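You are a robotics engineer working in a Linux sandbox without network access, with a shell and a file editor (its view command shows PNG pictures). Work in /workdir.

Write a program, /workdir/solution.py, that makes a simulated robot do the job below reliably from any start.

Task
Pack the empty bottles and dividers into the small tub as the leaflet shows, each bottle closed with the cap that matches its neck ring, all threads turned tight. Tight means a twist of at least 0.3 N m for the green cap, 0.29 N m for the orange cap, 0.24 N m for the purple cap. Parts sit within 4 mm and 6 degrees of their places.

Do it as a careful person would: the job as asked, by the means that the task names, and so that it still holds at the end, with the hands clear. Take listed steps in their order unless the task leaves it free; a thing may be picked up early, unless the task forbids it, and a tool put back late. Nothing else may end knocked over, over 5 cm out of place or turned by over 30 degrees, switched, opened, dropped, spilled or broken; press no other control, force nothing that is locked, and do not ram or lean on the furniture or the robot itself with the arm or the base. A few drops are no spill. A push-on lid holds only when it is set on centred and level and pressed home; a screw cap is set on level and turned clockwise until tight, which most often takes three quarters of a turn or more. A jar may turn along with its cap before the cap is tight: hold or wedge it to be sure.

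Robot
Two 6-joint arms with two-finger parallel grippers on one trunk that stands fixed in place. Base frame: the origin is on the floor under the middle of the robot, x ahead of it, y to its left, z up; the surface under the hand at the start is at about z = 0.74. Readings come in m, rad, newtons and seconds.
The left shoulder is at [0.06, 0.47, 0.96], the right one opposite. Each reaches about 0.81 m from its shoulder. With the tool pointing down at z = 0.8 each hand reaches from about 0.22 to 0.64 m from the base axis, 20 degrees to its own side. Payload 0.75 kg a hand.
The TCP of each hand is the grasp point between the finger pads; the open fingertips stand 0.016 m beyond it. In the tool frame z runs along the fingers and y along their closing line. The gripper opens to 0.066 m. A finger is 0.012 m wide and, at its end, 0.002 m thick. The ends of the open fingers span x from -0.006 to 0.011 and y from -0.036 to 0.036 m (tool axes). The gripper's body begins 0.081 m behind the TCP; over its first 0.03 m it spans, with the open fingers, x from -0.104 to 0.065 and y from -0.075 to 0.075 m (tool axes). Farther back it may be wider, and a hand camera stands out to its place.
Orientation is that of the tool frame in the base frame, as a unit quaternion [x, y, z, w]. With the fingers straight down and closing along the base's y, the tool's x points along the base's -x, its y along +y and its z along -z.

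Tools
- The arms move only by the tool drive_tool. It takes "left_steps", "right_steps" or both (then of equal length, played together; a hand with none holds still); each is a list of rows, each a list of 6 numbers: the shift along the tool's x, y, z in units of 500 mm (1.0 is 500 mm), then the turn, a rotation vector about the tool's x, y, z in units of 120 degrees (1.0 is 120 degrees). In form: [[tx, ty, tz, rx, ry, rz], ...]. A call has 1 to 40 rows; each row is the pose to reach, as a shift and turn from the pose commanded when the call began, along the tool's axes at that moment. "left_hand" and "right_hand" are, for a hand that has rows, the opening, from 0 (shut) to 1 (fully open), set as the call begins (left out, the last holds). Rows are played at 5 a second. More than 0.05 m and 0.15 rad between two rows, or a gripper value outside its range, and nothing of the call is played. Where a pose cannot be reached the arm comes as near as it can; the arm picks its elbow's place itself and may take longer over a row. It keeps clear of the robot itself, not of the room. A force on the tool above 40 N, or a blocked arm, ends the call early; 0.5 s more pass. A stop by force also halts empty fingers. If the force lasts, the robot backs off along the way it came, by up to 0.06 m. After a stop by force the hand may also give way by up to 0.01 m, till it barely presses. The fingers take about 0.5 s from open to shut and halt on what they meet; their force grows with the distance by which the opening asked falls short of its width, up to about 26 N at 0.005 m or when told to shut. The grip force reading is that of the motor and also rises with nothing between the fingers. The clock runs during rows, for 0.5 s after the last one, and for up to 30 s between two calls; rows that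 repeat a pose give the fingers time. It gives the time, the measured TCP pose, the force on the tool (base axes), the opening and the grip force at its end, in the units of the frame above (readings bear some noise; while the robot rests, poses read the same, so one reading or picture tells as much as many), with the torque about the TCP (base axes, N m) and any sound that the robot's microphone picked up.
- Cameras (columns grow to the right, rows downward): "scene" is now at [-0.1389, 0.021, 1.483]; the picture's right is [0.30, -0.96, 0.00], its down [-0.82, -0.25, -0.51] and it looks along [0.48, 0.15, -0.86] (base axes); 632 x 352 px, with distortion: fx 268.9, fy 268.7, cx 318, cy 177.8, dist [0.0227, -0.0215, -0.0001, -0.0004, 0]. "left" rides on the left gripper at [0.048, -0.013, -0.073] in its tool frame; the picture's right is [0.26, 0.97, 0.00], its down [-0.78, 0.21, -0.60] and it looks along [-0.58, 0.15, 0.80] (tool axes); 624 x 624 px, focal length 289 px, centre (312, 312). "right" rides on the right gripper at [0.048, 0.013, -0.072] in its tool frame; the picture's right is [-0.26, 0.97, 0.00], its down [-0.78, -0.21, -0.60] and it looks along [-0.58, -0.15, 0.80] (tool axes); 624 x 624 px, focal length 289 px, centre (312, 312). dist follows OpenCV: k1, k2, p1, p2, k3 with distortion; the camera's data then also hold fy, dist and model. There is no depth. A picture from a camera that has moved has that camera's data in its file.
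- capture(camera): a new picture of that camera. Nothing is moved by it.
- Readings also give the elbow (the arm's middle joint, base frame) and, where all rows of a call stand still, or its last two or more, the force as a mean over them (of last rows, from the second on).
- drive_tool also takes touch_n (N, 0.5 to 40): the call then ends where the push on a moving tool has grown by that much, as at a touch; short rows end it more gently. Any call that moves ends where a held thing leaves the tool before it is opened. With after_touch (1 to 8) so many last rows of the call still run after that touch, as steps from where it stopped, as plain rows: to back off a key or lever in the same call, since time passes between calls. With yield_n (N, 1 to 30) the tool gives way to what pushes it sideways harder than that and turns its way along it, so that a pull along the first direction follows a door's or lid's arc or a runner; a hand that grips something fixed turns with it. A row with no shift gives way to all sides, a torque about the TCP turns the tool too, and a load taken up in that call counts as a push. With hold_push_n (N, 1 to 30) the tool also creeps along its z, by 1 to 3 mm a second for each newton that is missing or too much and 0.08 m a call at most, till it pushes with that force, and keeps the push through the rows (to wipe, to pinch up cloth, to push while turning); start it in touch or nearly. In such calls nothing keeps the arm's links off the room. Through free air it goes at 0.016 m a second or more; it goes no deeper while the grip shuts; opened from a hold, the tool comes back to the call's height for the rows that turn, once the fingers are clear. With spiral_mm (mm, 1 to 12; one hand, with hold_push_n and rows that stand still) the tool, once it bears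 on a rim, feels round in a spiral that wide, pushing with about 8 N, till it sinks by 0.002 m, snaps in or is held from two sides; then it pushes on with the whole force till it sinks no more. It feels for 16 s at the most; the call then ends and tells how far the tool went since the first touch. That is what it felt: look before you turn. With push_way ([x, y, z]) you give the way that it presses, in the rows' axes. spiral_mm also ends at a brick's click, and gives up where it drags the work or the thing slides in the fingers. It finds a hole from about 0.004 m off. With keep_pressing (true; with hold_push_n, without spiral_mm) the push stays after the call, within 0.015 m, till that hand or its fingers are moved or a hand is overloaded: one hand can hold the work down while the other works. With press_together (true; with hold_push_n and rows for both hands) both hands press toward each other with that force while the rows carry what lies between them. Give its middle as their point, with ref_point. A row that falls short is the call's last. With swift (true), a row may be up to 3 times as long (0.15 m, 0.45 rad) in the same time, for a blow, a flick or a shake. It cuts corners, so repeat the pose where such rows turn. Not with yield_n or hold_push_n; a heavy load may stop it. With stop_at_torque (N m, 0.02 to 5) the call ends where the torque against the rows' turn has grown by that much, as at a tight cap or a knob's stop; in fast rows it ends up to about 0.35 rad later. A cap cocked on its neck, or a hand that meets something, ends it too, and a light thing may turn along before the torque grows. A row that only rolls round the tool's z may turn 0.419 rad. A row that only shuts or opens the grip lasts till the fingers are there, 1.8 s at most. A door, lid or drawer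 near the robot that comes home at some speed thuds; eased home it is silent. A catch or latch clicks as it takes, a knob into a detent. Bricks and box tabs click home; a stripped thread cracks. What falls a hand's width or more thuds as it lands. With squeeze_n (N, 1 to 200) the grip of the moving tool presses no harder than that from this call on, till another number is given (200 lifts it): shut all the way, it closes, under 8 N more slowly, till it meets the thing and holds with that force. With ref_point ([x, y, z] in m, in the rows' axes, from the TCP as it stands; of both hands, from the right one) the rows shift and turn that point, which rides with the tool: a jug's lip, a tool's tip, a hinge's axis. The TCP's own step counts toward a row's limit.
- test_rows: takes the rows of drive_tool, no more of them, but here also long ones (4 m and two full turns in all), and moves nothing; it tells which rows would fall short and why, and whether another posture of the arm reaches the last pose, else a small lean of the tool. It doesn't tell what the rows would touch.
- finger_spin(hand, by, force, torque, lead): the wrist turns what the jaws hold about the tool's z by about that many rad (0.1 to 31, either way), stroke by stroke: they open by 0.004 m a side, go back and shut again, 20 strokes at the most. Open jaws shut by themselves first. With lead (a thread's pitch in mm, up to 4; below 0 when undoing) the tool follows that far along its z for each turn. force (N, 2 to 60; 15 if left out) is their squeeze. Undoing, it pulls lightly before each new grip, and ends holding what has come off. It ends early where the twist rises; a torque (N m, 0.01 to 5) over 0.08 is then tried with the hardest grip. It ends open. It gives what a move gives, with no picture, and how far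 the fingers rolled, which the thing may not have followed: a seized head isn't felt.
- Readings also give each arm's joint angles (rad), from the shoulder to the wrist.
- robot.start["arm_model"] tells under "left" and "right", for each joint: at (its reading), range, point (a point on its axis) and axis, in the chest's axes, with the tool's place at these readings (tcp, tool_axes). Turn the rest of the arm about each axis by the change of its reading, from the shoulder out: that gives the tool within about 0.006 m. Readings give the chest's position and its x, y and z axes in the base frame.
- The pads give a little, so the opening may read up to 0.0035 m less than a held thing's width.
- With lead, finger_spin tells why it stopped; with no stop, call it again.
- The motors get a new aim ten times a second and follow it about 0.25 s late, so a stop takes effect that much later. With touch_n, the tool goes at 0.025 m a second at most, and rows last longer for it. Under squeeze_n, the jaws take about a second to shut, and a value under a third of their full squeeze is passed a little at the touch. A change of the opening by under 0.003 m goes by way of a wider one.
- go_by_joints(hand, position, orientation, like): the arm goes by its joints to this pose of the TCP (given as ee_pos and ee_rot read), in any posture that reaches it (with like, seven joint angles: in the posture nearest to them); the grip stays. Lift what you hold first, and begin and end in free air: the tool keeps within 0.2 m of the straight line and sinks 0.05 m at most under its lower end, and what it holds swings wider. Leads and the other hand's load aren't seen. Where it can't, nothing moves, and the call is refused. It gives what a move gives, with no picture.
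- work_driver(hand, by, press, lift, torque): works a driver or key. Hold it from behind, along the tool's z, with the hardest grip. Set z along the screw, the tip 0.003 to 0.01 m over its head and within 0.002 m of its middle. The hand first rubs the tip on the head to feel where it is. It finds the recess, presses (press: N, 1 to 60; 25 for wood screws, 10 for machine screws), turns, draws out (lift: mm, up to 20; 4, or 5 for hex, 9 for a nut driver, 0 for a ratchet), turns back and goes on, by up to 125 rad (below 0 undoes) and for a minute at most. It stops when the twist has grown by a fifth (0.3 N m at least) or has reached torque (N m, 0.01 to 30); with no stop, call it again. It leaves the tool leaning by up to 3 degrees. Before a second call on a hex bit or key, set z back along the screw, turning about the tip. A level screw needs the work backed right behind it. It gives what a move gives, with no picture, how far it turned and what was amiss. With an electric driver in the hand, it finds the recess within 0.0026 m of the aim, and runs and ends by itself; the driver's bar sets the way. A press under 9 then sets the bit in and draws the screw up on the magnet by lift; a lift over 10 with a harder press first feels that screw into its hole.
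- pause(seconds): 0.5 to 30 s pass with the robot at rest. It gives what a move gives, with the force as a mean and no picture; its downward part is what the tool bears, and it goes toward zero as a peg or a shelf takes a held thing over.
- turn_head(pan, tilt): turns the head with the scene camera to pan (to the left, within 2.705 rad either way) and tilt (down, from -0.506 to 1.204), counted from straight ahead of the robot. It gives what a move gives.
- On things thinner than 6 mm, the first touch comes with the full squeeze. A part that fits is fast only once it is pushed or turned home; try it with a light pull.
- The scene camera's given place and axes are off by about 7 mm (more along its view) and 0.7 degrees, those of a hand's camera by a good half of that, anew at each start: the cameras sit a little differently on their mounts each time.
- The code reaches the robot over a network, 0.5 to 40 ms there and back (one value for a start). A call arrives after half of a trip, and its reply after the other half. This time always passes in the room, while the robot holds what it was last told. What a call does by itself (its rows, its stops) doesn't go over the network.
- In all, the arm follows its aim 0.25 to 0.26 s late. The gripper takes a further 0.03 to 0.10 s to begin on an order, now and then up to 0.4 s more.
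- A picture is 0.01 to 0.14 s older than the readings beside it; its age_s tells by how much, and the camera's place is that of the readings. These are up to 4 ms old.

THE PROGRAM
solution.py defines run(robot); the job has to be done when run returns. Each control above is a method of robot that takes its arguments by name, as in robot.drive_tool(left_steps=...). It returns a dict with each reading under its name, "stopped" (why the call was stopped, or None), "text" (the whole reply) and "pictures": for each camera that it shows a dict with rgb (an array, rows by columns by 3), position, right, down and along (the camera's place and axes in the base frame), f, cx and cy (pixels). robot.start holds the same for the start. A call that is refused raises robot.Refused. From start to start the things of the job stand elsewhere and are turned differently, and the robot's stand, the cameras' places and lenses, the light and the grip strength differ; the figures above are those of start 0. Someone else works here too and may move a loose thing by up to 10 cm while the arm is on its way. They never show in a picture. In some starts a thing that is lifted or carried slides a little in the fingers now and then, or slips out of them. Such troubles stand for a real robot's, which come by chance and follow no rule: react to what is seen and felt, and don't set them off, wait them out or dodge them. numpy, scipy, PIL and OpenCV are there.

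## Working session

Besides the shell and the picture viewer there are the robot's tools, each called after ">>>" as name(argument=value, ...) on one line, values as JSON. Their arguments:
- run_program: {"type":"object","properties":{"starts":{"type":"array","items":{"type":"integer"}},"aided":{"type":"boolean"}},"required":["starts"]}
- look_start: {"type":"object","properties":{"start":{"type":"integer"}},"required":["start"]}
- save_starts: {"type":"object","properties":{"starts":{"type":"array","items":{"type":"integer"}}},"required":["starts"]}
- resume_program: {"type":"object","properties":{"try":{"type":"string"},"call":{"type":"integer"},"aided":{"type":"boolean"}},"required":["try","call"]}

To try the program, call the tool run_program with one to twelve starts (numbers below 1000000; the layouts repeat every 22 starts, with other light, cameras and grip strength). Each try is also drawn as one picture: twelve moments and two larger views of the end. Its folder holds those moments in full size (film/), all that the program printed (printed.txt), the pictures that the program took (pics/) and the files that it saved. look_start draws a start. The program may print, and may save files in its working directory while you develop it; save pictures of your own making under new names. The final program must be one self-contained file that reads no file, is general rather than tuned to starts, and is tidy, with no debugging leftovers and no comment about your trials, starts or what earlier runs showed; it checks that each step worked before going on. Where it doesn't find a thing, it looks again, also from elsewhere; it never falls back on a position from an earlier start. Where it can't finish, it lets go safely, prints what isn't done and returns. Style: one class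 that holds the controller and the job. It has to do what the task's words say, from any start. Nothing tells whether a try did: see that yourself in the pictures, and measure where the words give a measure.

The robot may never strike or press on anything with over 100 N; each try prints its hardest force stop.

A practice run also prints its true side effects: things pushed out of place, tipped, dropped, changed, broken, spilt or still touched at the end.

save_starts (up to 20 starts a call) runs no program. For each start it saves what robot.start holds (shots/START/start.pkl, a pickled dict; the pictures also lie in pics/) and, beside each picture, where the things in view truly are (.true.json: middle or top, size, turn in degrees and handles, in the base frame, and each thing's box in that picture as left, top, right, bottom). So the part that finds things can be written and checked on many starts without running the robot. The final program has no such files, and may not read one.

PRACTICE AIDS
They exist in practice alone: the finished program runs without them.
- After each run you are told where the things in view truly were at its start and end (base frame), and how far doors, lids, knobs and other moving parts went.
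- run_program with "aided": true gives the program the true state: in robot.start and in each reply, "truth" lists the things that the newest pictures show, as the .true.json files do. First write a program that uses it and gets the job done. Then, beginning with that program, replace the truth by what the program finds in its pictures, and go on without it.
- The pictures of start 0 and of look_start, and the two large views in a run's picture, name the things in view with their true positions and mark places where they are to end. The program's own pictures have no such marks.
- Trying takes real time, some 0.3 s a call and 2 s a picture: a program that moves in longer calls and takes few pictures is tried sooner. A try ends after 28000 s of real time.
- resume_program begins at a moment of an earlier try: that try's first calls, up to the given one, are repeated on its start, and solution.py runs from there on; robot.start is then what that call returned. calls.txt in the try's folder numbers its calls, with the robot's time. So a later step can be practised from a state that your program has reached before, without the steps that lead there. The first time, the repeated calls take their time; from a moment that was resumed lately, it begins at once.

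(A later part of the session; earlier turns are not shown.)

```bash
cd /workdir; cat src/k_class.py src/q_tub.py
```

```text
class Packer:
    """The controller of both arms, what is known of the table, and the job."""

    def __init__(self, robot):
        self.robot, self.state = robot, robot.start
        self.random = np.random.default_rng(0)
        self.arm = {hand: SimpleNamespace(offset=np.zeros(6), seat=np.eye(4), mount=np.eye(4),
                                          gain=np.ones(3, np.float32), load=None, held=None) for hand in SIDE}
        for hand in SIDE:
            self.forget_command(hand)
            self.arm[hand].lens = invert(self.read_pose(hand)) @ camera_pose(robot.start['pictures'][hand])
        self.things, self.tub, self.rack = [], None, None
        self.edge, self.back = 0.3, 0.7  # x of the table's near edge and of the leaflet's foot
        self.capper = self.holder = self.station = None

    def all(self, kind, **wanted):
        return [thing for thing in self.things
                if thing.kind == kind and all(getattr(thing, key) == value for key, value in wanted.items())]

    def free_hands(self):
        return [hand for hand in SIDE if self.arm[hand].held is None]

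    def cargo(self, thing):
        """What sits in the thing and moves with it."""
        return [other for other in self.things if thing is self.tub and other.place == 'tub']

    def solids(self, *skip):
        """The table, what is stored at its back, and the things that no hand holds."""
        fixed = [block(shift(z=TABLE - 0.5), [2, 2, 0.5]), block(shift(self.back + 0.55, 0, TABLE), [0.5, 2, 0.12])]
        things = [thing for thing in self.things if thing.place not in ('hand', 'lost') and id(thing) not in map(id, skip)]
        return fixed + [solid for thing in things for solid in solids_of(thing)]

    def move(self, thing, pose):
        """Notes where a thing is; what sits in it goes along."""
        thing.pose = pose
        for other in self.cargo(thing):
            other.pose = pose @ other.seat
    # ---- Bringing the tub into reach ----

    def station_cost(self, places, capper):
        """How badly the tub serves at these places, with its +y side toward the holding arm.

        The capping arm has to come straight down on that row, the other one to reach it from the side.
        """
        poses, holder = flat(*places.T), OTHER[capper]
        row = carry(poses, np.array([[x, CELL[1], 0] for x in (-CELL[0], CELL[0])]))[..., :2]
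        near, far = (norm(row - SHOULDER[hand][:2], axis=-1).max(1) for hand in (capper, holder))
        askew = wrap(heading(SHOULDER[holder][:2] - row.mean(1)) - places[:, 2] - np.pi / 2)
        rack = gap(poses[:, :3, 3] + (TABLE + 0.012) * Z, solids_of(self.rack))
        cost = ((np.maximum(near - 0.51, 0) / 0.01) ** 2 + (np.maximum(far - 0.69, 0) / 0.015) ** 2 + (askew / 0.12) ** 2
                + (np.maximum(0.15 - rack, 0) / 0.008) ** 2 + (np.maximum(self.edge + 0.13 - places[:, 0], 0) / 0.015) ** 2)
        stand = row[..., 0].min(1) + 0.18 * poses[:, 0, 1] - STAND[0]  # room for the hand that comes from the side
        cost += (np.maximum(near - 0.526, 0) / 0.002) ** 2 + (np.maximum(0.04 - stand, 0) / 0.008) ** 2
        for divider in self.all('divider', place='rack'):
            cost += (np.maximum(0.03 - tub_room(places, placed_balls(divider, divider.pose)), 0) / 0.003) ** 2
        return cost

    def choose_sides(self):
        """The arm that has the more room beside the rack screws the caps on; the tub's station is on its side."""
        options = []
        for hand, side in SIDE.items():
            places = np.stack(grid(np.arange(0.3, 0.55, 0.005), side * np.arange(0.05, 0.35, 0.005),
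                                   np.pi / 2 + side * rad(np.arange(40, 90, 3))), -1)
            cost = self.station_cost(places, hand) + 30 * side * self.rack.pose[1, 3]
            options.append((cost.min(), hand, places[cost.argmin()]))
        _, self.capper, self.station = min(options)
        self.holder = OTHER[self.capper]

    def station_room(self):
        """Where nothing may lie, so that the tub can be turned round."""
        return [block(shift(*self.station[:2], TABLE), [0, 0, 0.2], 0.125)]

    def tub_way(self, goal):
        """Places (x, y, yaw) along which the tub can slide to the goal, around the rack and loose things."""
        start, step, turns = place_of(self.tub.pose), 0.015, 18
        axes = [start[0] + step * np.arange(-28, 20), start[1] + step * np.arange(-38, 39), start[2] + np.arange(turns) * np.pi / turns]
        axes[0] = axes[0][(axes[0] > min(self.edge + 0.07, start[0] - step)) & (axes[0] < max(0.7, start[0] + step))]
        axes[1] = axes[1][abs(axes[1]) < max(0.34, abs(start[1]) + step)]
        places = np.stack(np.meshgrid(*axes, indexing='ij'), -1)
        fixed = [placed_balls(thing, thing.pose) for thing in [self.rack] + self.all('divider', place='rack')]
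        fixed.append([[self.back + 1, start[1], 0, 1]])
        loose = [placed_balls(thing, thing.pose) for thing in self.all('bottle', place='table') + self.all('cap', place='table')]
        toll = 1 + (np.maximum(0.03 - tub_room(places, np.vstack(fixed)), 0) / 0.005) ** 2
        if loose:
            toll += 4 * np.clip(1 - tub_room(places, np.vstack(loose)) / 0.02, 0, 1)
        toll += 20 * np.maximum(places[..., 0] - 0.55, 0)
        index = np.arange(toll.size).reshape(toll.shape)
        tails, heads, lengths = [], [], []
        for move in list(itertools.product((-1, 0, 1), repeat=3))[:13]:
            inner = tuple(slice(max(d, 0), n + min(d, 0)) for d, n in zip(move[:2], toll.shape))
            tails.append(index[inner].ravel())
            heads.append(np.roll(index, move, (0, 1, 2))[inner].ravel())
            lengths.append(norm(move) * (toll.flat[tails[-1]] + toll.flat[heads[-1]]))
        graph = sparse.csr_matrix((np.concatenate(lengths), (np.concatenate(tails), np.concatenate(heads))), (toll.size,) * 2)
        first, last = (index.flat[(norm(places[..., :2] - end[:2], axis=-1) + abs(wrap(places[..., 2] - end[2], np.pi))).argmin()]
                       for end in (start, goal))
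        previous, nodes = csgraph.dijkstra(graph, False, last, return_predecessors=True)[1], [first]
        while nodes[-1] != last:
            nodes.append(previous[nodes[-1]])
        way = np.vstack([start, places.reshape(-1, 3)[nodes[1:-1]], goal])
        way[:, 2] = np.unwrap(way[:, 2], period=np.pi)
        for _ in range(3):
            way[1:-1] = (way[:-2] + 2 * way[1:-1] + way[2:]) / 4
        return way

    def drag_tub(self, way):
        """Pinches the wall where that takes the tub farthest along the way, and slides it there."""
        grasps, cargo, drag = wall_grasps(), self.cargo(self.tub), None
        poses = flat(*way.T, TABLE) @ grasps.poses[:, None]
        paths = np.concatenate([poses[:, :1] @ shift(z=-0.06), poses], 1)
        solids, balls = self.solids(self.tub, *cargo), hand_balls(grasps.opening)
        inside = gap(carry(poses[:, 0], balls[:, :3]), [solid for thing in cargo for solid in solids_of(thing)]) - balls[:, 3]
        cost = np.where(inside.min(1) > 0.002, grasps.cost, np.inf)
        for count in range(len(way), 1, -1):
            options = [self.choose(hand, paths[:, :count + 1], cost, grasps.opening, solids) for hand in self.free_hands()]
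            drag = min(filter(None, options), key=lambda option: option.cost, default=None)
            if drag:
                break
        if drag is None:
            raise RuntimeError('the tub is out of reach')
        hand = drag.hand
        self.note('drag', hand, count, len(way), way[0], way[count - 1], drag.cost)  #dev
        self.park(OTHER[hand])
        self.travel(hand, drag.joints[0], grasps.opening)
        if not self.look_at(self.tub, hand):
            return
        goal = self.tub.pose @ grasps.poses[drag.index]
        self.glide(hand, goal @ shift(z=-0.028))
        if not self.in_place(hand):
            return
        self.glide(hand, goal, step=0.012)
        if grasps.width[0] < self.grip(hand, 0) < grasps.width[1]:
            self.note('pinch', self.width(hand), self.miss(hand) * 1000)  #dev
            hold = invert(self.pose(hand)) @ self.tub.pose
            self.follow(hand, np.vstack([np.linspace(a, b, 3)[1:] for a, b in zip(drag.joints[1:], drag.joints[2:])]))
            self.settle(hand, 0.003, tries=2)
            self.move(self.tub, flat(*place_of(self.pose(hand) @ hold), TABLE))
        self.let_go(hand, grasps.opening)
        self.look_at(self.tub, hand)

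    def steer_tub(self, goal):
        """Slides and turns the full tub toward the goal: the fingers, dipped in among the necks, push the bottles."""
        hand, step = self.capper, goal - place_of(self.tub.pose)
        step[2] = np.clip(step[2], -1.7, 1.7)
        play = np.r_[0.006 * step[:2] / max(norm(step[:2]), 0.01), PADDLE_PLAY * np.clip(step[2] / 0.05, -1, 1)]
        grasps = shift(z=PADDLE_HEIGHT) @ tool(rad([90, -90]))
        moves = np.vstack([np.linspace(0, step + play, 12), step])

        def path(grasp):
            poses = flat(*(place_of(self.tub.pose) + moves).T, TABLE) @ grasp
            return np.concatenate([above(poses[:1], 0.1)[0], poses])

        paddle = self.choose(hand, np.array([path(grasp) for grasp in grasps]), 0, PADDLE_WIDTH, [])
        if paddle is None:
            raise RuntimeError('the tub is out of reach')
        self.park(OTHER[hand])
        self.travel(hand, paddle.joints[0], PADDLE_WIDTH)
        if not self.look_at(self.tub, hand):
            return
        poses = path(grasps[paddle.index])
        if self.lower(hand, poses[1], (0.05, 0)):
            self.glide(hand, poses[-2], step=0.008, angle=0.07)
            self.tell(self.tub, 'steered', step, self.miss(hand) * 1000)  #dev
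            self.glide(hand, poses[-1], step=0.008)
            self.move(self.tub, poses[-1] @ invert(grasps[paddle.index]))
        self.glide(hand, shift(z=0.1) @ self.pose(hand), step=0.012)
        self.look_at(self.tub, hand)

    def clear_way(self, way):
        """Lays aside what lies in the tub's way or at its station; tells whether anything did."""
        keep_out = [block(flat(*place, TABLE), [*TUB_HALF, 0.2]) for place in way] + self.station_room()
        moved = False
        for thing in sorted(self.all('bottle', place='table') + self.all('cap', place='table'),
                            key=lambda thing: (thing.kind != 'bottle', -abs(thing.pose[1, 3]))):
            balls = placed_balls(thing, thing.pose)
            if (gap(balls[:, :3], keep_out[2:]) - balls[:, 3]).min() < 0.008:
                self.put_aside(thing, keep_out)
                moved = True
        return moved

    def bring_tub(self, half_turns=0, slack=6):
        """Slides the tub to where both arms can work on it; a full one can also be turned round."""
        least = self.station_cost(self.station[None], self.capper)[0]
        yaw = place_of(self.tub.pose)[2]
        left = wrap(self.station[2] - yaw, np.pi) + half_turns * np.pi
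        for attempt in range(12):
            place = place_of(self.tub.pose)
            left, yaw = left - wrap(place[2] - yaw), place[2]
            cost = self.station_cost(np.array([place, place + [0, 0, np.pi]]), self.capper).min()
            self.note('station', place, self.station, cost - least, left) if attempt else 0  #dev
            if cost < least + (3 if attempt else slack) and (abs(left) < 1 or not half_turns):
                return
            if len(self.all('bottle', place='tub')) == 6:
                self.steer_tub(np.r_[self.station[:2], yaw + left])
            else:
                way = self.tub_way(self.station)
                if not self.clear_way(way):
                    self.drag_tub(way)
        raise RuntimeError('the tub could not be brought into reach')
```

```bash
cd /workdir; cat lg.sh; bash lg.sh 030_start28 600 745 | cut -c1-200 | tail -70; grep -c Error v/rnd.txt; grep Error v/rnd.txt
```

```text
# lg.sh folder from to [exclude-regex]
awk -F'[][ ]' -v a=$2 -v b=$3 '$2>=a && $2<=b' runs/$1/out.txt | grep -v "^\[[0-9]* t=[0-9.]*\] \(${4:-lower\|candidate}\)" | sed -E 's/ t=[0-9.]+//; s/-?[0-9.]+e-[0-9]+/0/g; s/the commanded pose is now the measured one//; s/cap\/bottle yaw/yaws/' | cut -c1-${5:-190}
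[602] hold bottle purple k123 0.0509 [0.3161 0.4744 -0.1388 0.8707 2.256 -1.947] 2.769 0.009561 0.8586 | err [-11.4 -12.9 -0.0] tilt 0 in tub [62.7 46.0 98.0] true [64.9 33.6 98.0]
[604] spot bottle purple k124 0.8 [0.0 3.7 -12.5 0.0 -0.0 0.0] | err [-7.1 -0.6 -0.0] tilt 0 in tub [64.2 33.1 98.0] true [64.9 33.6 98.0]
[604] held cap purple k124 0 0 [0.7778 0.8063] [-1.819 0.8932 0.7911 0 0 0] | err [-7.8 0.6 -1.8] tilt 0 in tub [65.3 32.3 226.7] true [64.9 33.6 228.5]
[604] cap hover cap purple k124 [0.8 -1.1 -34.7 3.3 3.8 1.7] [-0.5303 0.8932 1.574] | err [-7.8 0.6 -1.8] tilt 0 in tub [65.3 32.3 226.7] true [64.9 33.6 228.5]
[609] spot bottle purple k125 0.6332 [0 -0.4412 0.7442 0 0 0] | err [-7.1 -1.4 -0.0] tilt 0 in tub [63.9 33.8 98.0] true [64.9 33.6 98.0]
[609] held cap purple k125 0 0 [0.7778 0.6879] [0.4397 0.001613 0.6928 0 0 0] | err [-6.9 -0.1 -2.2] tilt 1 in tub [63.8 33.5 203.3] true [64.5 34.5 205.5]
[609] cap hover cap purple k125 [-0.1 -0.1 -11.3 0.8 0.6 -2.6] [-0.09063 0.8948 2.267] | err [-6.9 -0.1 -2.2] tilt 1 in tub [63.8 33.5 203.3] true [64.5 34.5 205.5]
[611] cap down cap purple k125 [-0.5 -0.1 2.0 -3.3 -1.2 -1.8] yaws 70.0 73.0 wrist -139 | err [-7.5 -0.1 -2.5] tilt 1 in tub [63.4 33.2 190.0] true [63.6 34.1 192.5]
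[614] stroke cap purple k125 293.7 True [0.3138 0.1762 0.9434] yaws 136.0 73.0 wrist 154 | err [-7.6 -1.6 -2.3] tilt 0 in tub [63.3 33.7 189.2] true [64.0 33.1 191.5]
[620] regrip 0.0301 [0.3139 0.1753 0.9419]
[622] !! left stopped in row 8 (left hand): the torque grew by the amount asked;  [close_bottles close_bottle screw roll play]
[622] stroke cap purple k125 445.6 False [0.3146 0.1764 0.9414] yaws -15.0 73.0 wrist 9 | err [-6.4 0.4 -2.1] tilt 0 in tub [62.7 32.3 189.4] true [63.6 34.1 191.5]
[624] tighten 0.19 0.17 -0.21 0.0509 yaws -15.0 73.0 wrist 9
[626] tighten 0.29 0.29 -0.31 0.0509 yaws -16.0 73.0 wrist 10
[628] tighten 0.28 0.31 -0.24 0.0509 yaws -18.0 73.0 wrist 12
[630] tighten 0.33 0.32 -0.25 0.0509 yaws -19.0 73.0 wrist 13
[632] tighten 0.42 0.37 -0.38 0.0509 yaws -20.0 73.0 wrist 14
[634] closed cap purple k125 0.345 | err [-9.8 0.3 -2.5] tilt 0 in tub [65.2 32.6 188.0] true [63.1 32.7 190.5]
[636] checkpoint cap0purple call 636 cpu 48.72 wall 18:07:18
[643] spot tub small k126 0.7721 [-2.4 -0.5 0.0 0.0 0.0 14.0] | err [-5.6 -2.1 0.0] tilt 0 yaw 0.1619
[647] steered tub small k126 [0 -0.003446 1.7] [0.1 1.2 -1.2 0.2 -0.9 15.3] | err [-1.6 -6.1 0.0] tilt 0 yaw 88.16
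[650] spot tub small k127 0.8664 [-7.0 -6.1 0.0 0.0 0.0 -95.5] | err [-5.4 -1.1 0.0] tilt 0 yaw 0.09014
[650] station [0.3836 0.1829 -1.971] [0.385 0.175 2.688] 245.1 1.517
[652] spot tub small k128 0.7751 [0.185 -0.2006 0 0 0 0.8934] | err [-5.7 -1.2 0.0] tilt 0 yaw 0.1413
[656] steered tub small k128 [0.001417 -0.007917 1.517] [1.1 0.4 -1.6 -1.4 1.4 15.1] | err [4.3 14.8 0.0] tilt 0 yaw -81.86
[659] spot tub small k129 0.849 [-7.9 -11.2 0.0 0.0 0.0 -83.7] | err [-6.3 0.3 0.0] tilt 0 yaw 0.254
[659] station [0.3727 0.1683 -0.5366] [0.385 0.175 2.688] 6.248 0.08283
[661] spot tub small k130 0.8606 [0.6 0.0 0.0 0.0 0.0 -5.3] | err [-5.7 0.0 0.0] tilt 0 yaw -0.05206
[664] steered tub small k130 [0.01225 0.006672 0.08283] [0.8 2.3 -1.3 3.0 0.5 13.4] | err [-5.7 0.0 0.0] tilt 0 yaw -1.052
[667] spot tub small k131 0.8946 [-8.5 -11.5 0.0 0.0 0.0 -72.7] | err [-6.2 0.2 0.0] tilt 0 yaw -0.4732
[667] station [0.3728 0.1682 -0.5319] [0.385 0.175 2.688] 5.778 0.07807
[669] spot tub small k132 0.8339 [0.3605 0.1487 0 0 0 -3.051] | err [-5.8 0.2 0.0] tilt 0 yaw -0.648
[672] steered tub small k132 [0.01222 0.006785 0.07807] [1.2 1.8 -1.5 -0.5 2.7 13.9] | err [-6.8 0.2 0.0] tilt 0 yaw -0.648
[675] spot tub small k133 0.8521 [-7.8 -11.4 0.0 0.0 0.0 -73.5] | err [-6.7 0.2 0.0] tilt 0 yaw -0.3856
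[675] station [0.3733 0.1682 -0.5303] [0.385 0.175 2.688] 5.29 0.07654
[677] spot tub small k134 0.8029 [0.5 0.2 0.0 0.0 0.0 -3.9] | err [-6.2 0.1 0.0] tilt 0 yaw -0.6101
[680] steered tub small k134 [0.01169 0.006833 0.07654] [0.7 1.2 -1.3 0.3 -0.3 12.1] | err [-6.2 -0.9 0.0] tilt 0 yaw -0.6101
[683] spot tub small k135 0.8522 [-7.4 -10.6 0.0 0.0 0.0 -62.5] | err [-5.8 -0.3 0.0] tilt 0 yaw 0.1964
[683] station [0.3742 0.1687 -0.5202] [0.385 0.175 2.688] 3.931 0.06639
[685] spot tub small k136 0.818 [0.2 0.3 0.0 0.0 0.0 -3.7] | err [-5.5 -0.1 0.0] tilt 0 yaw -0.01498
[688] steered tub small k136 [0.01082 0.006264 0.06639] [0.9 0.9 -1.4 1.2 1.2 15.0] | err [-6.5 -0.1 0.0] tilt 0 yaw -1.015
[691] spot tub small k137 0.8521 [-6.9 -10.4 0.0 0.0 0.0 -58.1] | err [-6.5 -0.1 0.0] tilt 0 yaw -0.5382
[691] station [0.3745 0.1689 -0.5155] [0.385 0.175 2.688] 3.405 0.06175
[693] spot tub small k138 0.8312 [0.1207 0.4025 0 0 0 -2.724] | err [-6.2 0.2 0.0] tilt 0 yaw -0.6943
[696] steered tub small k138 [0.01047 0.006091 0.06175] [1.2 1.8 -0.8 2.5 3.0 18.8] | err [-6.2 0.2 0.0] tilt 0 yaw -0.6943
[699] spot tub small k139 0.863 [-7.2 -10.4 0.0 0.0 0.0 -57.9] | err [-6.7 0.1 0.0] tilt 0 yaw -0.4741
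[699] station [0.3743 0.1691 -0.5144] [0.385 0.175 2.688] 3.439 0.06063
[701] spot tub small k140 0.8442 [0.5 0.3 0.0 0.0 0.0 -4.0] | err [-6.1 0.2 0.0] tilt 0 yaw -0.704
[704] steered tub small k140 [0.01069 0.005853 0.06063] [0.8 1.1 -1.4 2.4 3.1 12.0] | err [-6.1 0.2 0.0] tilt 0 yaw -0.704
[707] spot tub small k141 0.8605 [-7.4 -10.1 0.0 0.0 0.0 -56.7] | err [-6.6 0.3 0.0] tilt 0 yaw -0.4813
[707] station [0.3744 0.1693 -0.5145] [0.385 0.175 2.688] 3.393 0.06076
[709] spot tub small k142 0.8466 [0.03404 0.1665 0 0 0 -2.061] | err [-6.5 0.4 0.0] tilt 0 yaw -0.5994
[712] steered tub small k142 [0.01058 0.005725 0.06076] [0.6 1.4 -1.4 3.1 0.2 9.5] | err [-6.5 0.4 0.0] tilt 0 yaw -0.5994
[715] spot tub small k143 0.8521 [-6.8 -10.0 0.0 0.0 0.0 -59.5] | err [-6.4 0.1 0.0] tilt 0 yaw -0.5261
[715] station [0.3746 0.1691 -0.5153] [0.385 0.175 2.688] 3.363 0.06154
[717] spot tub small k144 0.7964 [0.2544 -0.1291 0 0 0 -0.5873] | err [-6.3 -0.1 0.0] tilt 0 yaw -0.5597
[720] steered tub small k144 [0.01042 0.005875 0.06154] [0.8 1.1 -1.1 -0.8 -2.0 10.9] | err [-6.3 -0.1 0.0] tilt 0 yaw -0.5597
[723] spot tub small k145 0.8459 [-7.3 -9.8 0.0 0.0 0.0 -58.7] | err [-6.7 0.1 0.0] tilt 0 yaw -0.3981
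[723] station [0.3743 0.1691 -0.5131] [0.385 0.175 2.688] 3.357 0.05931
[725] spot tub small k146 0.8364 [0.4841 0.4797 0 0 0 -0.258] | err [-6.1 0.3 0.0] tilt 0 yaw -0.4129
[728] steered tub small k146 [0.01071 0.005857 0.05931] [0.3 1.4 -0.7 0.3 -0.4 15.7] | err [-6.1 0.3 0.0] tilt 0 yaw -0.4129
[731] spot tub small k147 0.8643 [-7.3 -10.5 0.0 0.0 0.0 -58.4] | err [-6.5 -0.1 0.0] tilt 0 yaw -0.3605
[731] station [0.3745 0.1689 -0.5124] [0.385 0.175 2.688] 3.199 0.05865
[733] spot tub small k148 0.8115 [0.2061 0.2039 0 0 0 -1.766] | err [-6.2 0.0 0.0] tilt 0 yaw -0.4617
[736] steered tub small k148 [0.01049 0.006055 0.05865] [1.0 1.7 -0.9 0.2 -0.3 16.9] | err [-6.2 0.0 0.0] tilt 0 yaw -0.4617
[739] spot tub small k149 0.8538 [-6.7 -9.8 0.0 0.0 0.0 -54.8] | err [-6.0 0.2 0.0] tilt 0 yaw -0.2417
[739] Traceback (most recent call last):
[740] cpu 55.91
8
5 r edge 0.315 377 0 2.8 RuntimeError('the green cap could not be moved') <module> close_bottles close_bottle pick_up_cap put_aside
43 l edge 0.229 354 0 3.8 RuntimeError('the green cap could not be moved') <module> close_bottles close_bottle pick_up_cap put_aside
80 l edge 0.315 14 0 0 RuntimeError('the green bottle could not be moved') <module> pack_dividers pack bring_tub clear_way put_aside
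111 r edge 0.297 396 0 2.6 RuntimeError('the green cap could not be moved') <module> close_bottles close_bottle pick_up_cap put_aside
115 r edge 0.315 15 0 0 RuntimeError('the purple bottle could not be moved') <module> pack_dividers pack bring_tub clear_way put_aside
118 l edge 0.281 362 0 3.2 RuntimeError('the green cap could not be moved') <module> close_bottles close_bottle pick_up_cap put_aside
181 r edge 0.315 398 -0.0 3.5 RuntimeError('the green cap could not be moved') <module> close_bottles close_bottle pick_up_cap put_aside
212 l edge 0.314 14 0 0 RuntimeError('the green bottle could not be moved') <module> pack_dividers pack bring_tub clear_way put_aside
```

```bash
cd /workdir; cat src/m_motion.py src/p_handling.py
```

```text
    # ---- Moving the arms ----

    def read_joints(self, hand):
        return np.delete(self.state[hand + '_joint angles'], 2)

    def joints(self, hand):
        return self.read_joints(hand) + self.arm[hand].offset

    def read_pose(self, hand):
        pose = shift(*self.state[hand + '_ee_pos'])
        pose[:3, :3] = Rotation.from_quat(self.state[hand + '_ee_rot']).as_matrix()
        return pose

    def correction(self, hand, read_joints):
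        """What turns a pose as the motors read it into the true one."""
        return forward(hand, read_joints + self.arm[hand].offset) @ invert(forward(hand, read_joints))

    def pose(self, hand):
        return self.correction(hand, self.read_joints(hand)) @ self.read_pose(hand)

    def goal(self, hand):
        return forward(hand, self.arm[hand].aim)

    def width(self, hand):
        return self.state[hand + '_gripper_width']

    def forget_command(self, hand):
        """After a stop both arms go on from about the measured pose."""
        arm = self.arm[hand]
        arm.command, arm.aim, arm.way, arm.extra = self.read_pose(hand), self.joints(hand), np.zeros(6), np.zeros(6)
        arm.in_step = False

    def cut_short(self, hand):
        """Whether the last call ended before it was through."""
        hands = list(SIDE) if self.state['stopped'] else [hand] * ('out of reach' in self.state['text'])
        for side in hands:
            self.forget_command(side)
        return bool(hands)

    def play(self, hand, poses, opening=None, **options):
        """Sends commanded poses as rows; tells whether they all ran."""
        arm, rows = self.arm[hand], []
        for start, end in zip([arm.command] + list(poses), poses):
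            step = untwist(invert(start) @ end)
            rolls_only = norm(step[:5]) < 1e-4
            rows += list(between(start, end, int(max(norm(step[:3]) / 0.048, norm(step[3:]) / (0.41 if rolls_only else 0.145))) + 1))
        if opening is not None:
            options[hand + '_hand'] = float(np.clip(opening / FULL_OPENING, 0, 1))
        while rows:
            turned = norm(untwist(invert(arm.command) @ np.array(rows[:40]))[:, 3:], axis=1)
            count = int(np.argmax(np.r_[turned, np.pi] > 2.0))
            steps = untwist(invert(arm.command) @ np.array(rows[:count])) / np.repeat([0.5, rad(120)], 3)
            self.state = self.robot.drive_tool(**{hand + '_steps': steps.tolist()}, **options)
            arm.command, rows = rows[count - 1], rows[count:]
            self.trace(hand)  #dev
            if self.cut_short(hand):
                return False
        return True

    def command_for(self, hand, lead=1):
        """The command that brings the arm to its aim; without the lead for friction, the one that keeps it there."""
        arm = self.arm[hand]
        return forward(hand, arm.aim - arm.offset - lag(hand, arm.aim, lead * arm.way) + lead * arm.extra)

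    def follow(self, hand, path, rest=(1, 0), **options):
        """Follows true joint angles row by row, leading each joint by its friction; rest lists the leads at the end."""
        arm, poses = self.arm[hand], []
        arm.aim, arm.way, arm.extra = self.joints(hand), np.zeros(6), np.zeros(6)
        arm.aim += self.wrist_slack(arm.aim, path[0])
        last = arm.aim
        for joints in path:
            moves = abs(joints - last) > 0.0015
            arm.way, last = np.where(moves, np.sign(joints - last), arm.way), np.where(moves, joints, last)
            if not poses:
                poses.append(self.command_for(hand))
            arm.aim = joints
            poses.append(self.command_for(hand))
        return self.play(hand, poses + [self.command_for(hand, lead) for lead in rest], **options)

    @staticmethod
    def wrist_slack(joints, other):
        """The part of the difference that a nearly straight wrist can take up without turning the tool."""
        idle = np.array([0, 0, 0, 1, 0, -1.0])
        return idle * np.clip(idle @ (other - joints) / 2, -0.05, 0.05) * (abs(joints[4]) < 0.3)

    def glide(self, hand, goal, step=0.02, angle=0.1, **options):
        """Moves the tool along a straight line."""
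        start, path = self.pose(hand), [self.joints(hand)]
        way = untwist(invert(start) @ goal)
        for pose in between(start, goal, int(max(norm(way[:3]) / step, norm(way[3:]) / angle)) + 1):
            path.append(nearest_joints(hand, pose, path[-1]))
        return self.follow(hand, path[1:], **options)

    def dip(self, hand, depth):
        """Lowers the tool by the shoulder alone: the other joints stay put, so their friction can't drag it aside."""
        arm, start, poses = self.arm[hand], self.joints(hand)[1], []
        angle = depth / norm((self.pose(hand)[:3, 3] - SHOULDER[hand])[:2])
        arm.way, arm.extra = np.eye(6)[1], np.zeros(6)
        for part, lead in ((0, 1), (1 / 3, 1), (2 / 3, 1), (1, 1), (1, 1), (1, 0)):
            arm.aim = np.where(arm.way, start + part * angle, arm.aim)
            poses.append(self.command_for(hand, lead))
        self.play(hand, poses)

    def miss(self, hand, goal=None, focus=(0, 0, 0)):
        """Shift (of the focus, a point in the tool frame) and turn that are left to the goal."""
        goal, pose = self.goal(hand) if goal is None else goal, self.pose(hand)
        return np.r_[(goal - pose)[:3] @ np.r_[focus, 1], untwist(goal @ invert(pose))[3:]]

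    def settle(self, hand, tolerance=0.0012, focus=(0, 0, 0), tries=4):
        """Nudges the joints that friction has left off their aim."""
        arm, weight = self.arm[hand], np.array([1, 1, 0.6, 0.08, 0.08, 0.08])
        for _ in range(tries):
            error = self.miss(hand, focus=focus) * weight
            if norm(error) < tolerance or norm(error) > 0.03:
                break
            effect = np.array([self.miss(hand, forward(hand, arm.aim + step), focus) * weight - error
                               for step in 0.001 * np.eye(6)]).T / 0.001
            change = np.linalg.solve(effect.T @ effect + 0.02 ** 2 * np.eye(6), effect.T @ error)
            matter = abs(change) * norm(effect, axis=0)
            chosen = matter > min(tolerance / 2, 0.9 * matter.max())
            onward = np.sign(change) == arm.way
            arm.extra = np.where(chosen, np.where(onward, arm.extra + change, -0.3 * change), arm.extra)
            arm.way = np.where(chosen, np.sign(change), arm.way)
            self.play(hand, [self.command_for(hand, lead) for lead in (1, 1, 1, 0)])
        return norm(self.miss(hand, focus=focus) * weight)

    def grip(self, hand, opening, **options):
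        """Sets the opening and gives the fingers time; returns the width that they come to."""
        self.play(hand, [self.arm[hand].command] * 4, opening, **options)
        return self.width(hand)

    def swing(self, hand, goal, **options):
        """Moves all joints evenly; a way through the straight wrist is left to go_by_joints."""
        start = self.joints(hand)
        if min(abs(start[4]), abs(goal[4])) > 0.2 and start[4] * goal[4] > 0:
            poses = forward(hand, np.linspace(start, goal, 9))
            steps = untwist(invert(poses[:-1]) @ poses[1:])
            count = int(8 * max(norm(steps[:, :3], axis=1).max() / 0.04, norm(steps[:, 3:], axis=1).max() / 0.14)) + 1
            return self.follow(hand, np.linspace(start, goal, count + 1)[1:], **options)
        if options.get('opening') is not None:
            self.grip(hand, options['opening'])
        return all(self.jump(hand, joints) for joints in np.linspace(start, goal, int(abs(goal - start).max() / 0.9) + 2)[1:])

    def jump(self, hand, goal):
        """Goes by the joints; this also pins down the pose that the robot takes as commanded."""
        arm, start = self.arm[hand], self.joints(hand)
        arm.aim, arm.way, arm.extra = goal, np.sign(goal - start) * (abs(goal - start) > 0.02), np.zeros(6)
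        command = self.command_for(hand)
        try:
            self.state = self.robot.go_by_joints(
                hand=hand, position=command[:3, 3].tolist(), like=np.insert(goal - arm.offset, 2, 0).tolist(),
                orientation=Rotation.from_matrix(command[:3, :3]).as_quat().tolist())
        except self.robot.Refused as why:
            self.note('refused', why)  #dev
            return self.follow(hand, np.linspace(start, goal, 13)[1:])
        arm.command, arm.in_step = command, True
        self.trace(hand, 'joints')  #dev
        return not self.cut_short(hand)

    # ---- Planning motions ----

    def arm_solids(self, hand, joints=None):
        elbow, wrist, tip = links(hand, self.joints(hand) if joints is None else joints)
        return [rod(SHOULDER[hand], elbow[:3, 3], 0.04), rod(elbow[:3, 3], wrist[:3, 3], 0.04),
                block(tip @ shift(z=-0.16), [0, 0, 0.07], 0.04), block(tip @ shift(z=-0.09), [0.03, 0.076, 0.016]),
                block(tip @ shift(-0.022, 0, -0.105), [0.082, 0.025, 0.033]),
                block(tip @ shift(z=-0.055), [0.028, self.width(hand) / 2 + 0.029, 0.02]),
                block(tip @ shift(z=-0.01), [0.016, self.width(hand) / 2 + 0.02, 0.026])]

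    def clearance(self, hand, joints, opening, solids, load=None):
        """How near hand, forearm and load come to the solids and to the robot's stand, for each posture."""
        elbow, wrist, tip = links(hand, joints)
        balls = hand_balls(opening) if load is None else np.vstack([hand_balls(opening), load])
        forearm = carry(elbow, np.outer([0.05, 0.12, 0.19, 0.25], Z))
        points = np.concatenate([carry(tip, balls[:, :3]), forearm], -2)
        stand = [block(shift(*SHOULDER[hand] - 0.1 * Z), [0, 0, 0.17], 0.11), block(shift(), STAND)]
        return (gap(points, solids + stand) - np.r_[balls[:, 3], [0.036] * 4]).min(-1)

    @staticmethod
    def strain(hand, paths):
        """Joints and cost (infinite where out of range) of tool paths (n x steps), for both wrist postures."""
        joints, span = inverse(hand, paths)
        room = np.minimum(joints - JOINT_LOW, JOINT_HIGH - joints).min(-1)
        cost = ((np.maximum(span - 0.545, 0) / 0.02) ** 2 + (np.maximum(0.3 - room, 0) / 0.15) ** 2
                + (np.maximum(0.45 - abs(joints[..., 4]), 0) / 0.15) ** 2)
        cost = np.where((span > REACH) | (room < 0.1) | (abs(joints[..., 4]) < 0.12), np.inf, cost).max(-1)
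        if paths.shape[1] > 1:
            cost[abs(np.diff(joints, axis=-2)).max((-1, -2)) > 1.3] = np.inf
        return joints, cost

    def choose(self, hand, paths, cost, opening, solids, load=None, margin=0.002, comfort=0.02, like=None):
        """The best of the tool paths that is in reach and clear, or None."""
        like = self.joints(hand) if like is None else like
        joints, strain = self.strain(hand, paths)
        total = (strain + cost + 0.15 * abs(joints[:, :, 0] - like).sum(-1)).ravel()
        joints, order, best = joints.reshape((-1,) + joints.shape[2:]), np.argsort(total), None
        order = order[np.isfinite(total[order])]
        for batch in np.split(order, range(40, len(order), 40)):
            if not len(batch) or best and total[batch[0]] > best.cost:
                break
            room = self.clearance(hand, joints[batch], opening, solids, load).min(-1)
            rating = np.where(room < margin, np.inf, total[batch] + 6 * np.maximum(1 - room / comfort, 0) ** 2)
            k = rating.argmin()
            if rating[k] < (best.cost if best else np.inf):
                index = batch[k] % len(paths)
                best = SimpleNamespace(hand=hand, index=index, path=paths[index], joints=joints[batch[k]],
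                                       cost=rating[k], room=room[k])
        return best

    def route(self, hand, goal, opening, solids):
        """Waypoints in joint space that keep clear on the way to the goal."""
        start, load = self.joints(hand), self.arm[hand].load

        def rate(route):
            way = np.vstack([np.linspace(a, b, int(abs(b - a).max() / 0.07) + 2) for a, b in zip(route, route[1:])])
            room = self.clearance(hand, way, opening, solids, load)
            tips = forward(hand, way)[:, :3, 3]
            wanted = np.minimum.reduce([np.full(len(way), 0.03)] + [
                room[end] - 0.002 + 0.2 * norm(tips - tips[end], axis=1) for end in (0, -1)])
            return min((room - wanted).min(), (REACH + 0.012 - inverse(hand, forward(hand, way))[1]).min())

        def raised(joints, angle):
            return np.clip(joints - angle * np.array([0, 1, -0.5, 0, 0, 0]), JOINT_LOW + 0.1, JOINT_HIGH - 0.1)

        def opened(joints, part):
            return joints + part * (OPEN_POSTURE - joints) * [0, 1, 1, 1, 1, 0]

        routes = [[start, goal]]
        for change, amount in itertools.product((raised, opened), (0.2, 0.4, 0.7)):
            up, over = change(start, amount), change(goal, amount)
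            routes += [[start, (up + over) / 2, goal], [start, over, goal], [start, up, goal], [start, up, over, goal]]
        for change in (raised, opened) * 50:
            amounts = self.random.uniform(0.1, 0.8, 3)
            middle = change((start + goal) / 2, amounts[2]) + self.random.normal(0, 0.35, 6)
            routes.append([start, change(start, amounts[0] / 2), raised(middle, 0), change(goal, amounts[1] / 2), goal])
        best, best_rating = None, -np.inf
        for route in routes:
            rating = rate(route)
            if rating > best_rating:
                best, best_rating = route, rating
            if rating >= 0:
                break
        self.note('route', len(best), round(best_rating, 4), [f.name for f in traceback.extract_stack()[-5:-2]]) if best_rating < 0 else 0  #dev
        if best_rating < -0.022:
            raise RuntimeError('there is no clear way for the %s arm' % hand)
        return best[1:]

    def travel(self, hand, goal, opening=None):
        """Goes through free air to these joint angles."""
        for _ in range(3):
            if not self.arm[hand].in_step:
                self.jump(hand, self.joints(hand) - [0, 0.025, 0, 0, 0, 0])
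            solids = self.solids() + self.arm_solids(OTHER[hand])
            if self.holds(OTHER[hand]):
                solids += solids_of(self.arm[OTHER[hand]].held)
            route = self.route(hand, goal, max(self.width(hand), opening or 0), solids)
            if all(self.swing(hand, joints, opening=opening, rest=(1, 0) * (joints is route[-1])) for joints in route):
                if norm(self.miss(hand, forward(hand, goal))[:3]) < 0.014:
                    return
                self.note('off', self.miss(hand, forward(hand, goal)) * 1000)  #dev
                self.arm[hand].in_step = False
        raise RuntimeError('the %s arm did not get where it should' % hand)

    def park(self, hand):
        pose = shift(0.27, 0.5 * SIDE[hand], 1.04) @ tool(0.35 * SIDE[hand], 0.1)
        if norm(self.miss(hand, pose)[:3]) > 0.03:
            self.travel(hand, inverse(hand, pose)[0][0])
    # ---- Picking up and setting down ----

    def plan_carry(self, hands, thing, grasps, targets, target_cost, landing, others=()):
        """The best way to take the thing and set it on one of the targets, or None.

        The landing lists the shifts from the target that the thing passes on its way down.
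        """
        solids, plans = self.solids(thing) + list(others), []
        for hand, (variants, cost) in itertools.product(hands, zip(grasps.poses, grasps.cost)):
            poses = thing.pose @ variants
            paths = np.stack([poses @ shift(z=-0.06), poses @ shift(z=-0.025), poses, shift(z=grasps.rise) @ poses], 1)
            pick = self.choose(hand, paths, cost, grasps.opening, solids, margin=0.0, comfort=0.012)
            if pick is None or plans and pick.cost > min(plan.cost for plan in plans):
                continue
            plan = SimpleNamespace(hand=hand, thing=thing, grasps=grasps, grasp=variants[0], pick=pick,
                                   spin=variants[pick.index] @ invert(variants[0]), targets=targets, target_cost=target_cost,
                                   seats=invert(self.tub.pose) @ targets, landing=shift(*np.vstack([landing, np.zeros(3)]).T))
            if self.plan_put(plan, plan.grasp, pick.joints[-1]):
                plan.cost = pick.cost + plan.put.cost
                plans.append(plan)
        return min(plans, key=lambda plan: plan.cost, default=None)

    def plan_put(self, plan, grasp, like=None):
        """Chooses among the plan's targets for a thing that is held like this."""
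        plan.put = self.choose(plan.hand, plan.landing @ (plan.targets @ grasp)[:, None], plan.target_cost,
                               plan.grasps.opening, self.solids(plan.thing), margin=0.0, comfort=0.012, like=like)
        plan.target = plan.put and plan.targets[plan.put.index]
        return plan.put is not None

    def take(self, plan):
        """Grips the thing as planned and lifts it; False where it has moved or the fingers miss it."""
        hand, thing, grasps = plan.hand, plan.thing, plan.grasps
        giver = OTHER[hand] if self.arm[OTHER[hand]].held is thing else None
        if not giver:
            self.park(OTHER[hand])
        self.travel(hand, plan.pick.joints[0], grasps.opening)
        if not self.look_at(thing, hand):
            return False
        goal = thing.pose @ plan.spin @ plan.grasp
        self.glide(hand, goal @ shift(z=-0.028))
        if not self.in_place(hand):
            return False
        self.glide(hand, goal, step=0.012)
        self.settle(hand, 0.0015, tries=2)
        got = self.grip(hand, 0)
        self.note('take', hand, thing.kind, thing.sort, 'width', got, 'miss', self.miss(hand) * 1000)  #dev
        if not grasps.width[0] < got < grasps.width[1]:
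            self.let_go(hand, grasps.opening)
            return False
        error = untwist(invert(self.pose(hand)) @ thing.pose @ plan.spin @ plan.grasp)
        if giver:
            self.let_go(giver, grasps.opening)
        self.set_held(hand, thing, twist(error * [1, 0, 1, 0, 1, 0]) @ invert(plan.grasp))  # the pads square it up
        self.arm[hand].held_width = got
        self.glide(hand, shift(z=grasps.rise) @ self.pose(hand), step=0.015)
        if giver:
            self.park(giver)
        return self.holds(hand)

    def in_place(self, hand):
        """Settles the hand before it goes for a grip; one that stays off its aim draws back to begin anew."""
        if self.settle(hand, 0.0015) < 0.0045:
            return True
        self.note('not in place', self.miss(hand) * 1000)  #dev
        self.glide(hand, self.pose(hand) @ shift(z=-0.03))
        self.arm[hand].in_step = False
        return False

    def set_held(self, hand, thing, hold):
        """Notes the pose of the held thing in the tool's frame."""
        arm = self.arm[hand]
        arm.held, arm.hold, arm.load, thing.place = thing, hold, placed_balls(thing, hold), 'hand'

    def holds(self, hand):
        """Whether the fingers still have their thing between them."""
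        arm = self.arm[hand]
        if arm.held:
            arm.held.pose = self.pose(hand) @ arm.hold
            if self.width(hand) < 0.6 * arm.held_width - 0.0002:
                self.note('lost', arm.held.kind, self.width(hand), arm.held_width)  #dev
                arm.held.place, arm.held, arm.load = 'lost', None, None
        return arm.held is not None

    def let_go(self, hand, opening, place='table'):
        """Opens the fingers and draws them back."""
        arm = self.arm[hand]
        if arm.held:
            arm.held.pose, arm.held.place = self.pose(hand) @ arm.hold, place
        arm.held = arm.load = None
        self.grip(hand, opening)
        self.glide(hand, shift(z=0.02) @ self.pose(hand) @ shift(z=-0.045))

    def bring_over(self, plan):
        """Carries the held thing to where its landing begins."""
        self.travel(plan.hand, plan.put.joints[0])
        return self.holds(plan.hand)

    def lower(self, hand, goal, heights, focus=(0, 0, 0), limit=0.0045):
        """Comes down on the goal by way of these heights over it; False where something holds it up."""
        for height in heights:
            self.glide(hand, shift(z=height) @ goal, step=0.008)
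            miss = self.miss(hand, shift(z=height) @ goal, focus)
            self.note('lower', height, miss * 1000)  #dev
            if miss[2] < -limit:
                return False
        return True

    # ---- Making room ----

    def owner(self, thing):
        """The hand on the thing's side of the rack."""
        return 'left' if thing.pose[1, 3] > self.rack.pose[1, 3] else 'right'

    def free_spots(self, thing, hand, keep_out, taker):
        """Free places within the hand's reach from which the taker can go on with the thing, and their cost."""
        bottle, side = thing.kind == 'bottle', SIDE[hand]
        x, y, yaw = grid(np.arange(self.edge + 0.03, self.back - 0.03, 0.02), side * np.arange(-0.2, 0.54, 0.015),
                         np.pi + rad([-40, -20, 0, 20, 40]) if bottle else rad([0, 90, 180, 270]))
        poses, balls = resting(thing.kind, (x, y, yaw)), balls_of(thing)
        points = carry(poses, balls[:, :3])
        room = (gap(points, self.solids(thing)[1:] + keep_out) - balls[:, 3]).min(1)
        free = (room > 0.018) & (points[..., 0].min(1) > self.edge + 0.022) & (abs(points[..., 1]).max(1) < 0.52)
        poses, room, yaw = poses[free], room[free], yaw[free]
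        cost = 60 * np.maximum(0.035 - room, 0) + 3 * abs(yaw - np.pi) * bottle
        if taker == hand:
            cost += 25 * abs(side * poses[:, 1, 3] - (0.5 if hand == self.capper else 0.3))
            cost += 10 * abs(poses[:, 0, 3] - self.edge - 0.06) * (not bottle)
        grasps = neck_grasps() if bottle else cap_grasps([0])
        paths = above(poses @ grasps.poses[0, 0] @ turn(2, 0 if bottle else 0.4 * side), 0, 0.1)
        joints, strain = self.strain(taker, paths)
        cost, joints = cost + strain.min(0), joints[strain.argmin(0), np.arange(len(paths))]
        best = np.argsort(cost)[:500]
        if bottle:
            room = self.clearance(taker, joints[best, 0], grasps.opening, self.solids(thing)[1:])
            cost[best] += 800 * np.maximum(0.01 - room, 0)
        return poses[best], cost[best]

    def set_down(self, plan):
        """Lays the held thing on the plan's spot on the table, and looks whether it lies there."""
        hand, thing = plan.hand, plan.thing
        if not self.bring_over(plan) or not self.check_hold(hand, [self.snap(hand)]):
            return False
        self.lower(hand, plan.target @ invert(self.arm[hand].hold), (0.012, 0.0005))
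        self.let_go(hand, plan.grasps.opening)
        thing.pose = plan.target
        return self.look_at(thing, hand)

    def lay_back(self, plan):
        """Lays a bottle or cap that the hand could not fit on the table, to take it anew."""
        if self.holds(plan.hand):
            plan.targets, plan.target_cost = self.free_spots(plan.thing, plan.hand, self.station_room(), plan.hand)
            plan.landing = shift(z=np.array([0.07, 0]))
            if not self.plan_put(plan, invert(self.arm[plan.hand].hold)):
                raise RuntimeError('there is no room to lay the %s %s down' % (plan.thing.sort, plan.thing.kind))
            self.park(OTHER[plan.hand])
            self.set_down(plan)

    def put_aside(self, thing, keep_out=(), taker=None):
        """Lays a bottle or cap on a free spot, a bottle with its neck toward the robot."""
        for _ in range(5):
            if thing.place == 'lost':
                self.find_again(thing)
            grasps, plan = body_grasps() if thing.kind == 'bottle' else cap_grasps([0, 20, 35, 50]), None
            for hand in sorted(self.free_hands(), key=lambda hand: hand != self.owner(thing)):
                plan = plan or self.plan_carry([hand], thing, grasps, *self.free_spots(thing, hand, list(keep_out), taker or hand),
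                                               [0.07 * Z])
            if plan is None:
                break
            self.note('aside', thing.kind, thing.sort, place_of(thing.pose), place_of(plan.target), plan.cost)  #dev
            if self.take(plan) and self.set_down(plan):
                return
        raise RuntimeError('the %s %s could not be moved' % (thing.sort, thing.kind))

    # ---- Setting things into the tub ----

    def watch(self, plan):
        """Sends the other hand to where its camera sees the held thing come down, and how it pivots between the pads."""
        hand, point, across = OTHER[plan.hand], plan.target[:3, 3] + 0.04 * Z, plan.put.path[-1, :3, 1]
        toward = heading(across * ((point - SHOULDER[hand]) @ across))
        others = [solid for joints in plan.put.joints for solid in self.arm_solids(plan.hand, joints)]
        view = self.choose_view(hand, point, 0.26, rad(50), toward, others)
        if view is not None:
            self.travel(hand, view, FULL_OPENING)

    def come_over_tub(self, plan):
        """Brings the held thing over one of its seats and the other hand to watch; returns both hands' pictures."""
        for _ in range(4):
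            plan.targets = self.tub.pose @ plan.seats
            if not self.holds(plan.hand):
                return None
            if not self.plan_put(plan, invert(self.arm[plan.hand].hold)):
                self.bring_tub()
                continue
            if not self.bring_over(plan):
                return None
            self.watch(plan)
            pictures = [self.snap(hand) for hand in SIDE]
            if self.spot(self.tub, pictures):
                return pictures
            before = self.tub.pose
            self.find_again(self.tub)
            self.park(OTHER[plan.hand])
            if distance(before, self.tub.pose) < 0.005 and self.bring_over(plan):
                self.watch(plan)
                return [self.snap(hand) for hand in SIDE]
        raise RuntimeError('the tub is out of reach')

    def insert(self, plan, heights, tolerance):
        """Lowers the held thing into its place by way of these heights, steering by both cameras till it goes in."""
        hand, thing, arm = plan.hand, plan.thing, self.arm[plan.hand]
        foot = [-BOTTLE_HALF, 0, 0, 1] if thing.kind == 'bottle' else [0, 0, -DIVIDER_HEIGHT / 2, 1]
        pictures, aligned = self.come_over_tub(plan), False
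        for _ in range(6 if thing.kind == 'bottle' else 12):
            if not pictures or not self.check_hold(hand, pictures, self.tub):
                return False
            thing.seat = plan.seats[plan.put.index]
            goal, focus = self.tub.pose @ thing.seat @ invert(arm.hold), (arm.hold @ foot)[:3]
            step = norm(self.miss(hand, shift(z=heights[0]) @ goal, focus)[:3])
            self.glide(hand, shift(z=heights[0]) @ goal)
            self.settle(hand, tolerance, focus, 6)
            self.tell(thing, 'hover', step, self.miss(hand, None, focus) * 1000)  #dev
            if aligned and step < 5 * tolerance:
                if self.lower(hand, goal, heights[1:2], focus):
                    self.settle(hand, tolerance, focus, 3)
                    if self.lower(hand, goal, heights[2:], focus):
                        self.let_go(hand, plan.grasps.opening, 'tub')
                        return self.sits(thing)
                self.glide(hand, shift(z=heights[0] + 0.012 - self.pose(hand)[2, 3] + goal[2, 3]) @ self.pose(hand))
                aligned = False
            else:
                aligned = True
            pictures = [self.snap(hand) for hand in SIDE]
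            self.spot(self.tub, pictures)
        if thing.kind == 'divider':
            raise RuntimeError('a %s divider does not go into the tub' % thing.sort)
        self.lay_back(plan)
        return False

    def sits(self, thing):
        """Looks whether a thing that was let go sits in its place; if not, it counts as lying where it is seen."""
        pictures = [self.snap(hand) for hand in SIDE]
        self.spot(self.tub, pictures)
        seated = thing.pose
        for attempt in range(2):
            thing.pose = seated
            shown, = self.fit([thing], pictures, lambda thing: 0.0007 * np.repeat([1, 0], 3) + freedom(thing, PLAY[thing.kind], 0))
            self.tell(thing, 'sits', shown, (thing.pose - seated)[:3, 3] * 1000)  #dev
            if shown > SURE[thing.kind] and abs(thing.pose[2, 3] - seated[2, 3]) < 0.003:
                thing.pose = seated
                return True
            if not attempt:
                pictures = self.look_around(seated[:3, 3])
                self.spot(self.tub, pictures)
                seated = thing.pose
        thing.place, best = 'lost', (SURE[thing.kind], seated)
        for rise, pivot in itertools.product((0.015, 0.03, 0.045, 0.06, 0.075), (0, 0.12, -0.12, 0.24, -0.24)):
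            thing.pose = shift(z=rise) @ seated @ turn(1, pivot)
            shown = thing.kind == 'divider' and self.fit([thing], pictures, lambda thing: 1.5 * HELD['divider'])[0]
            if shown > best[0]:
                thing.place, best = 'rim', (shown, thing.pose)
        thing.pose = best[1]
        return False

    def pack(self, thing, pick_up, heights, tolerance):
        """Gets a thing into the tub; pick_up takes it and returns the plan, or None if that failed."""
        for _ in range(6):
            if thing.place == 'lost':
                self.find_again(thing)
            self.bring_tub()
            plan = pick_up()
            if plan and self.insert(plan, heights, tolerance):
                return
        raise RuntimeError('the %s %s could not be packed' % (thing.sort, thing.kind))
```

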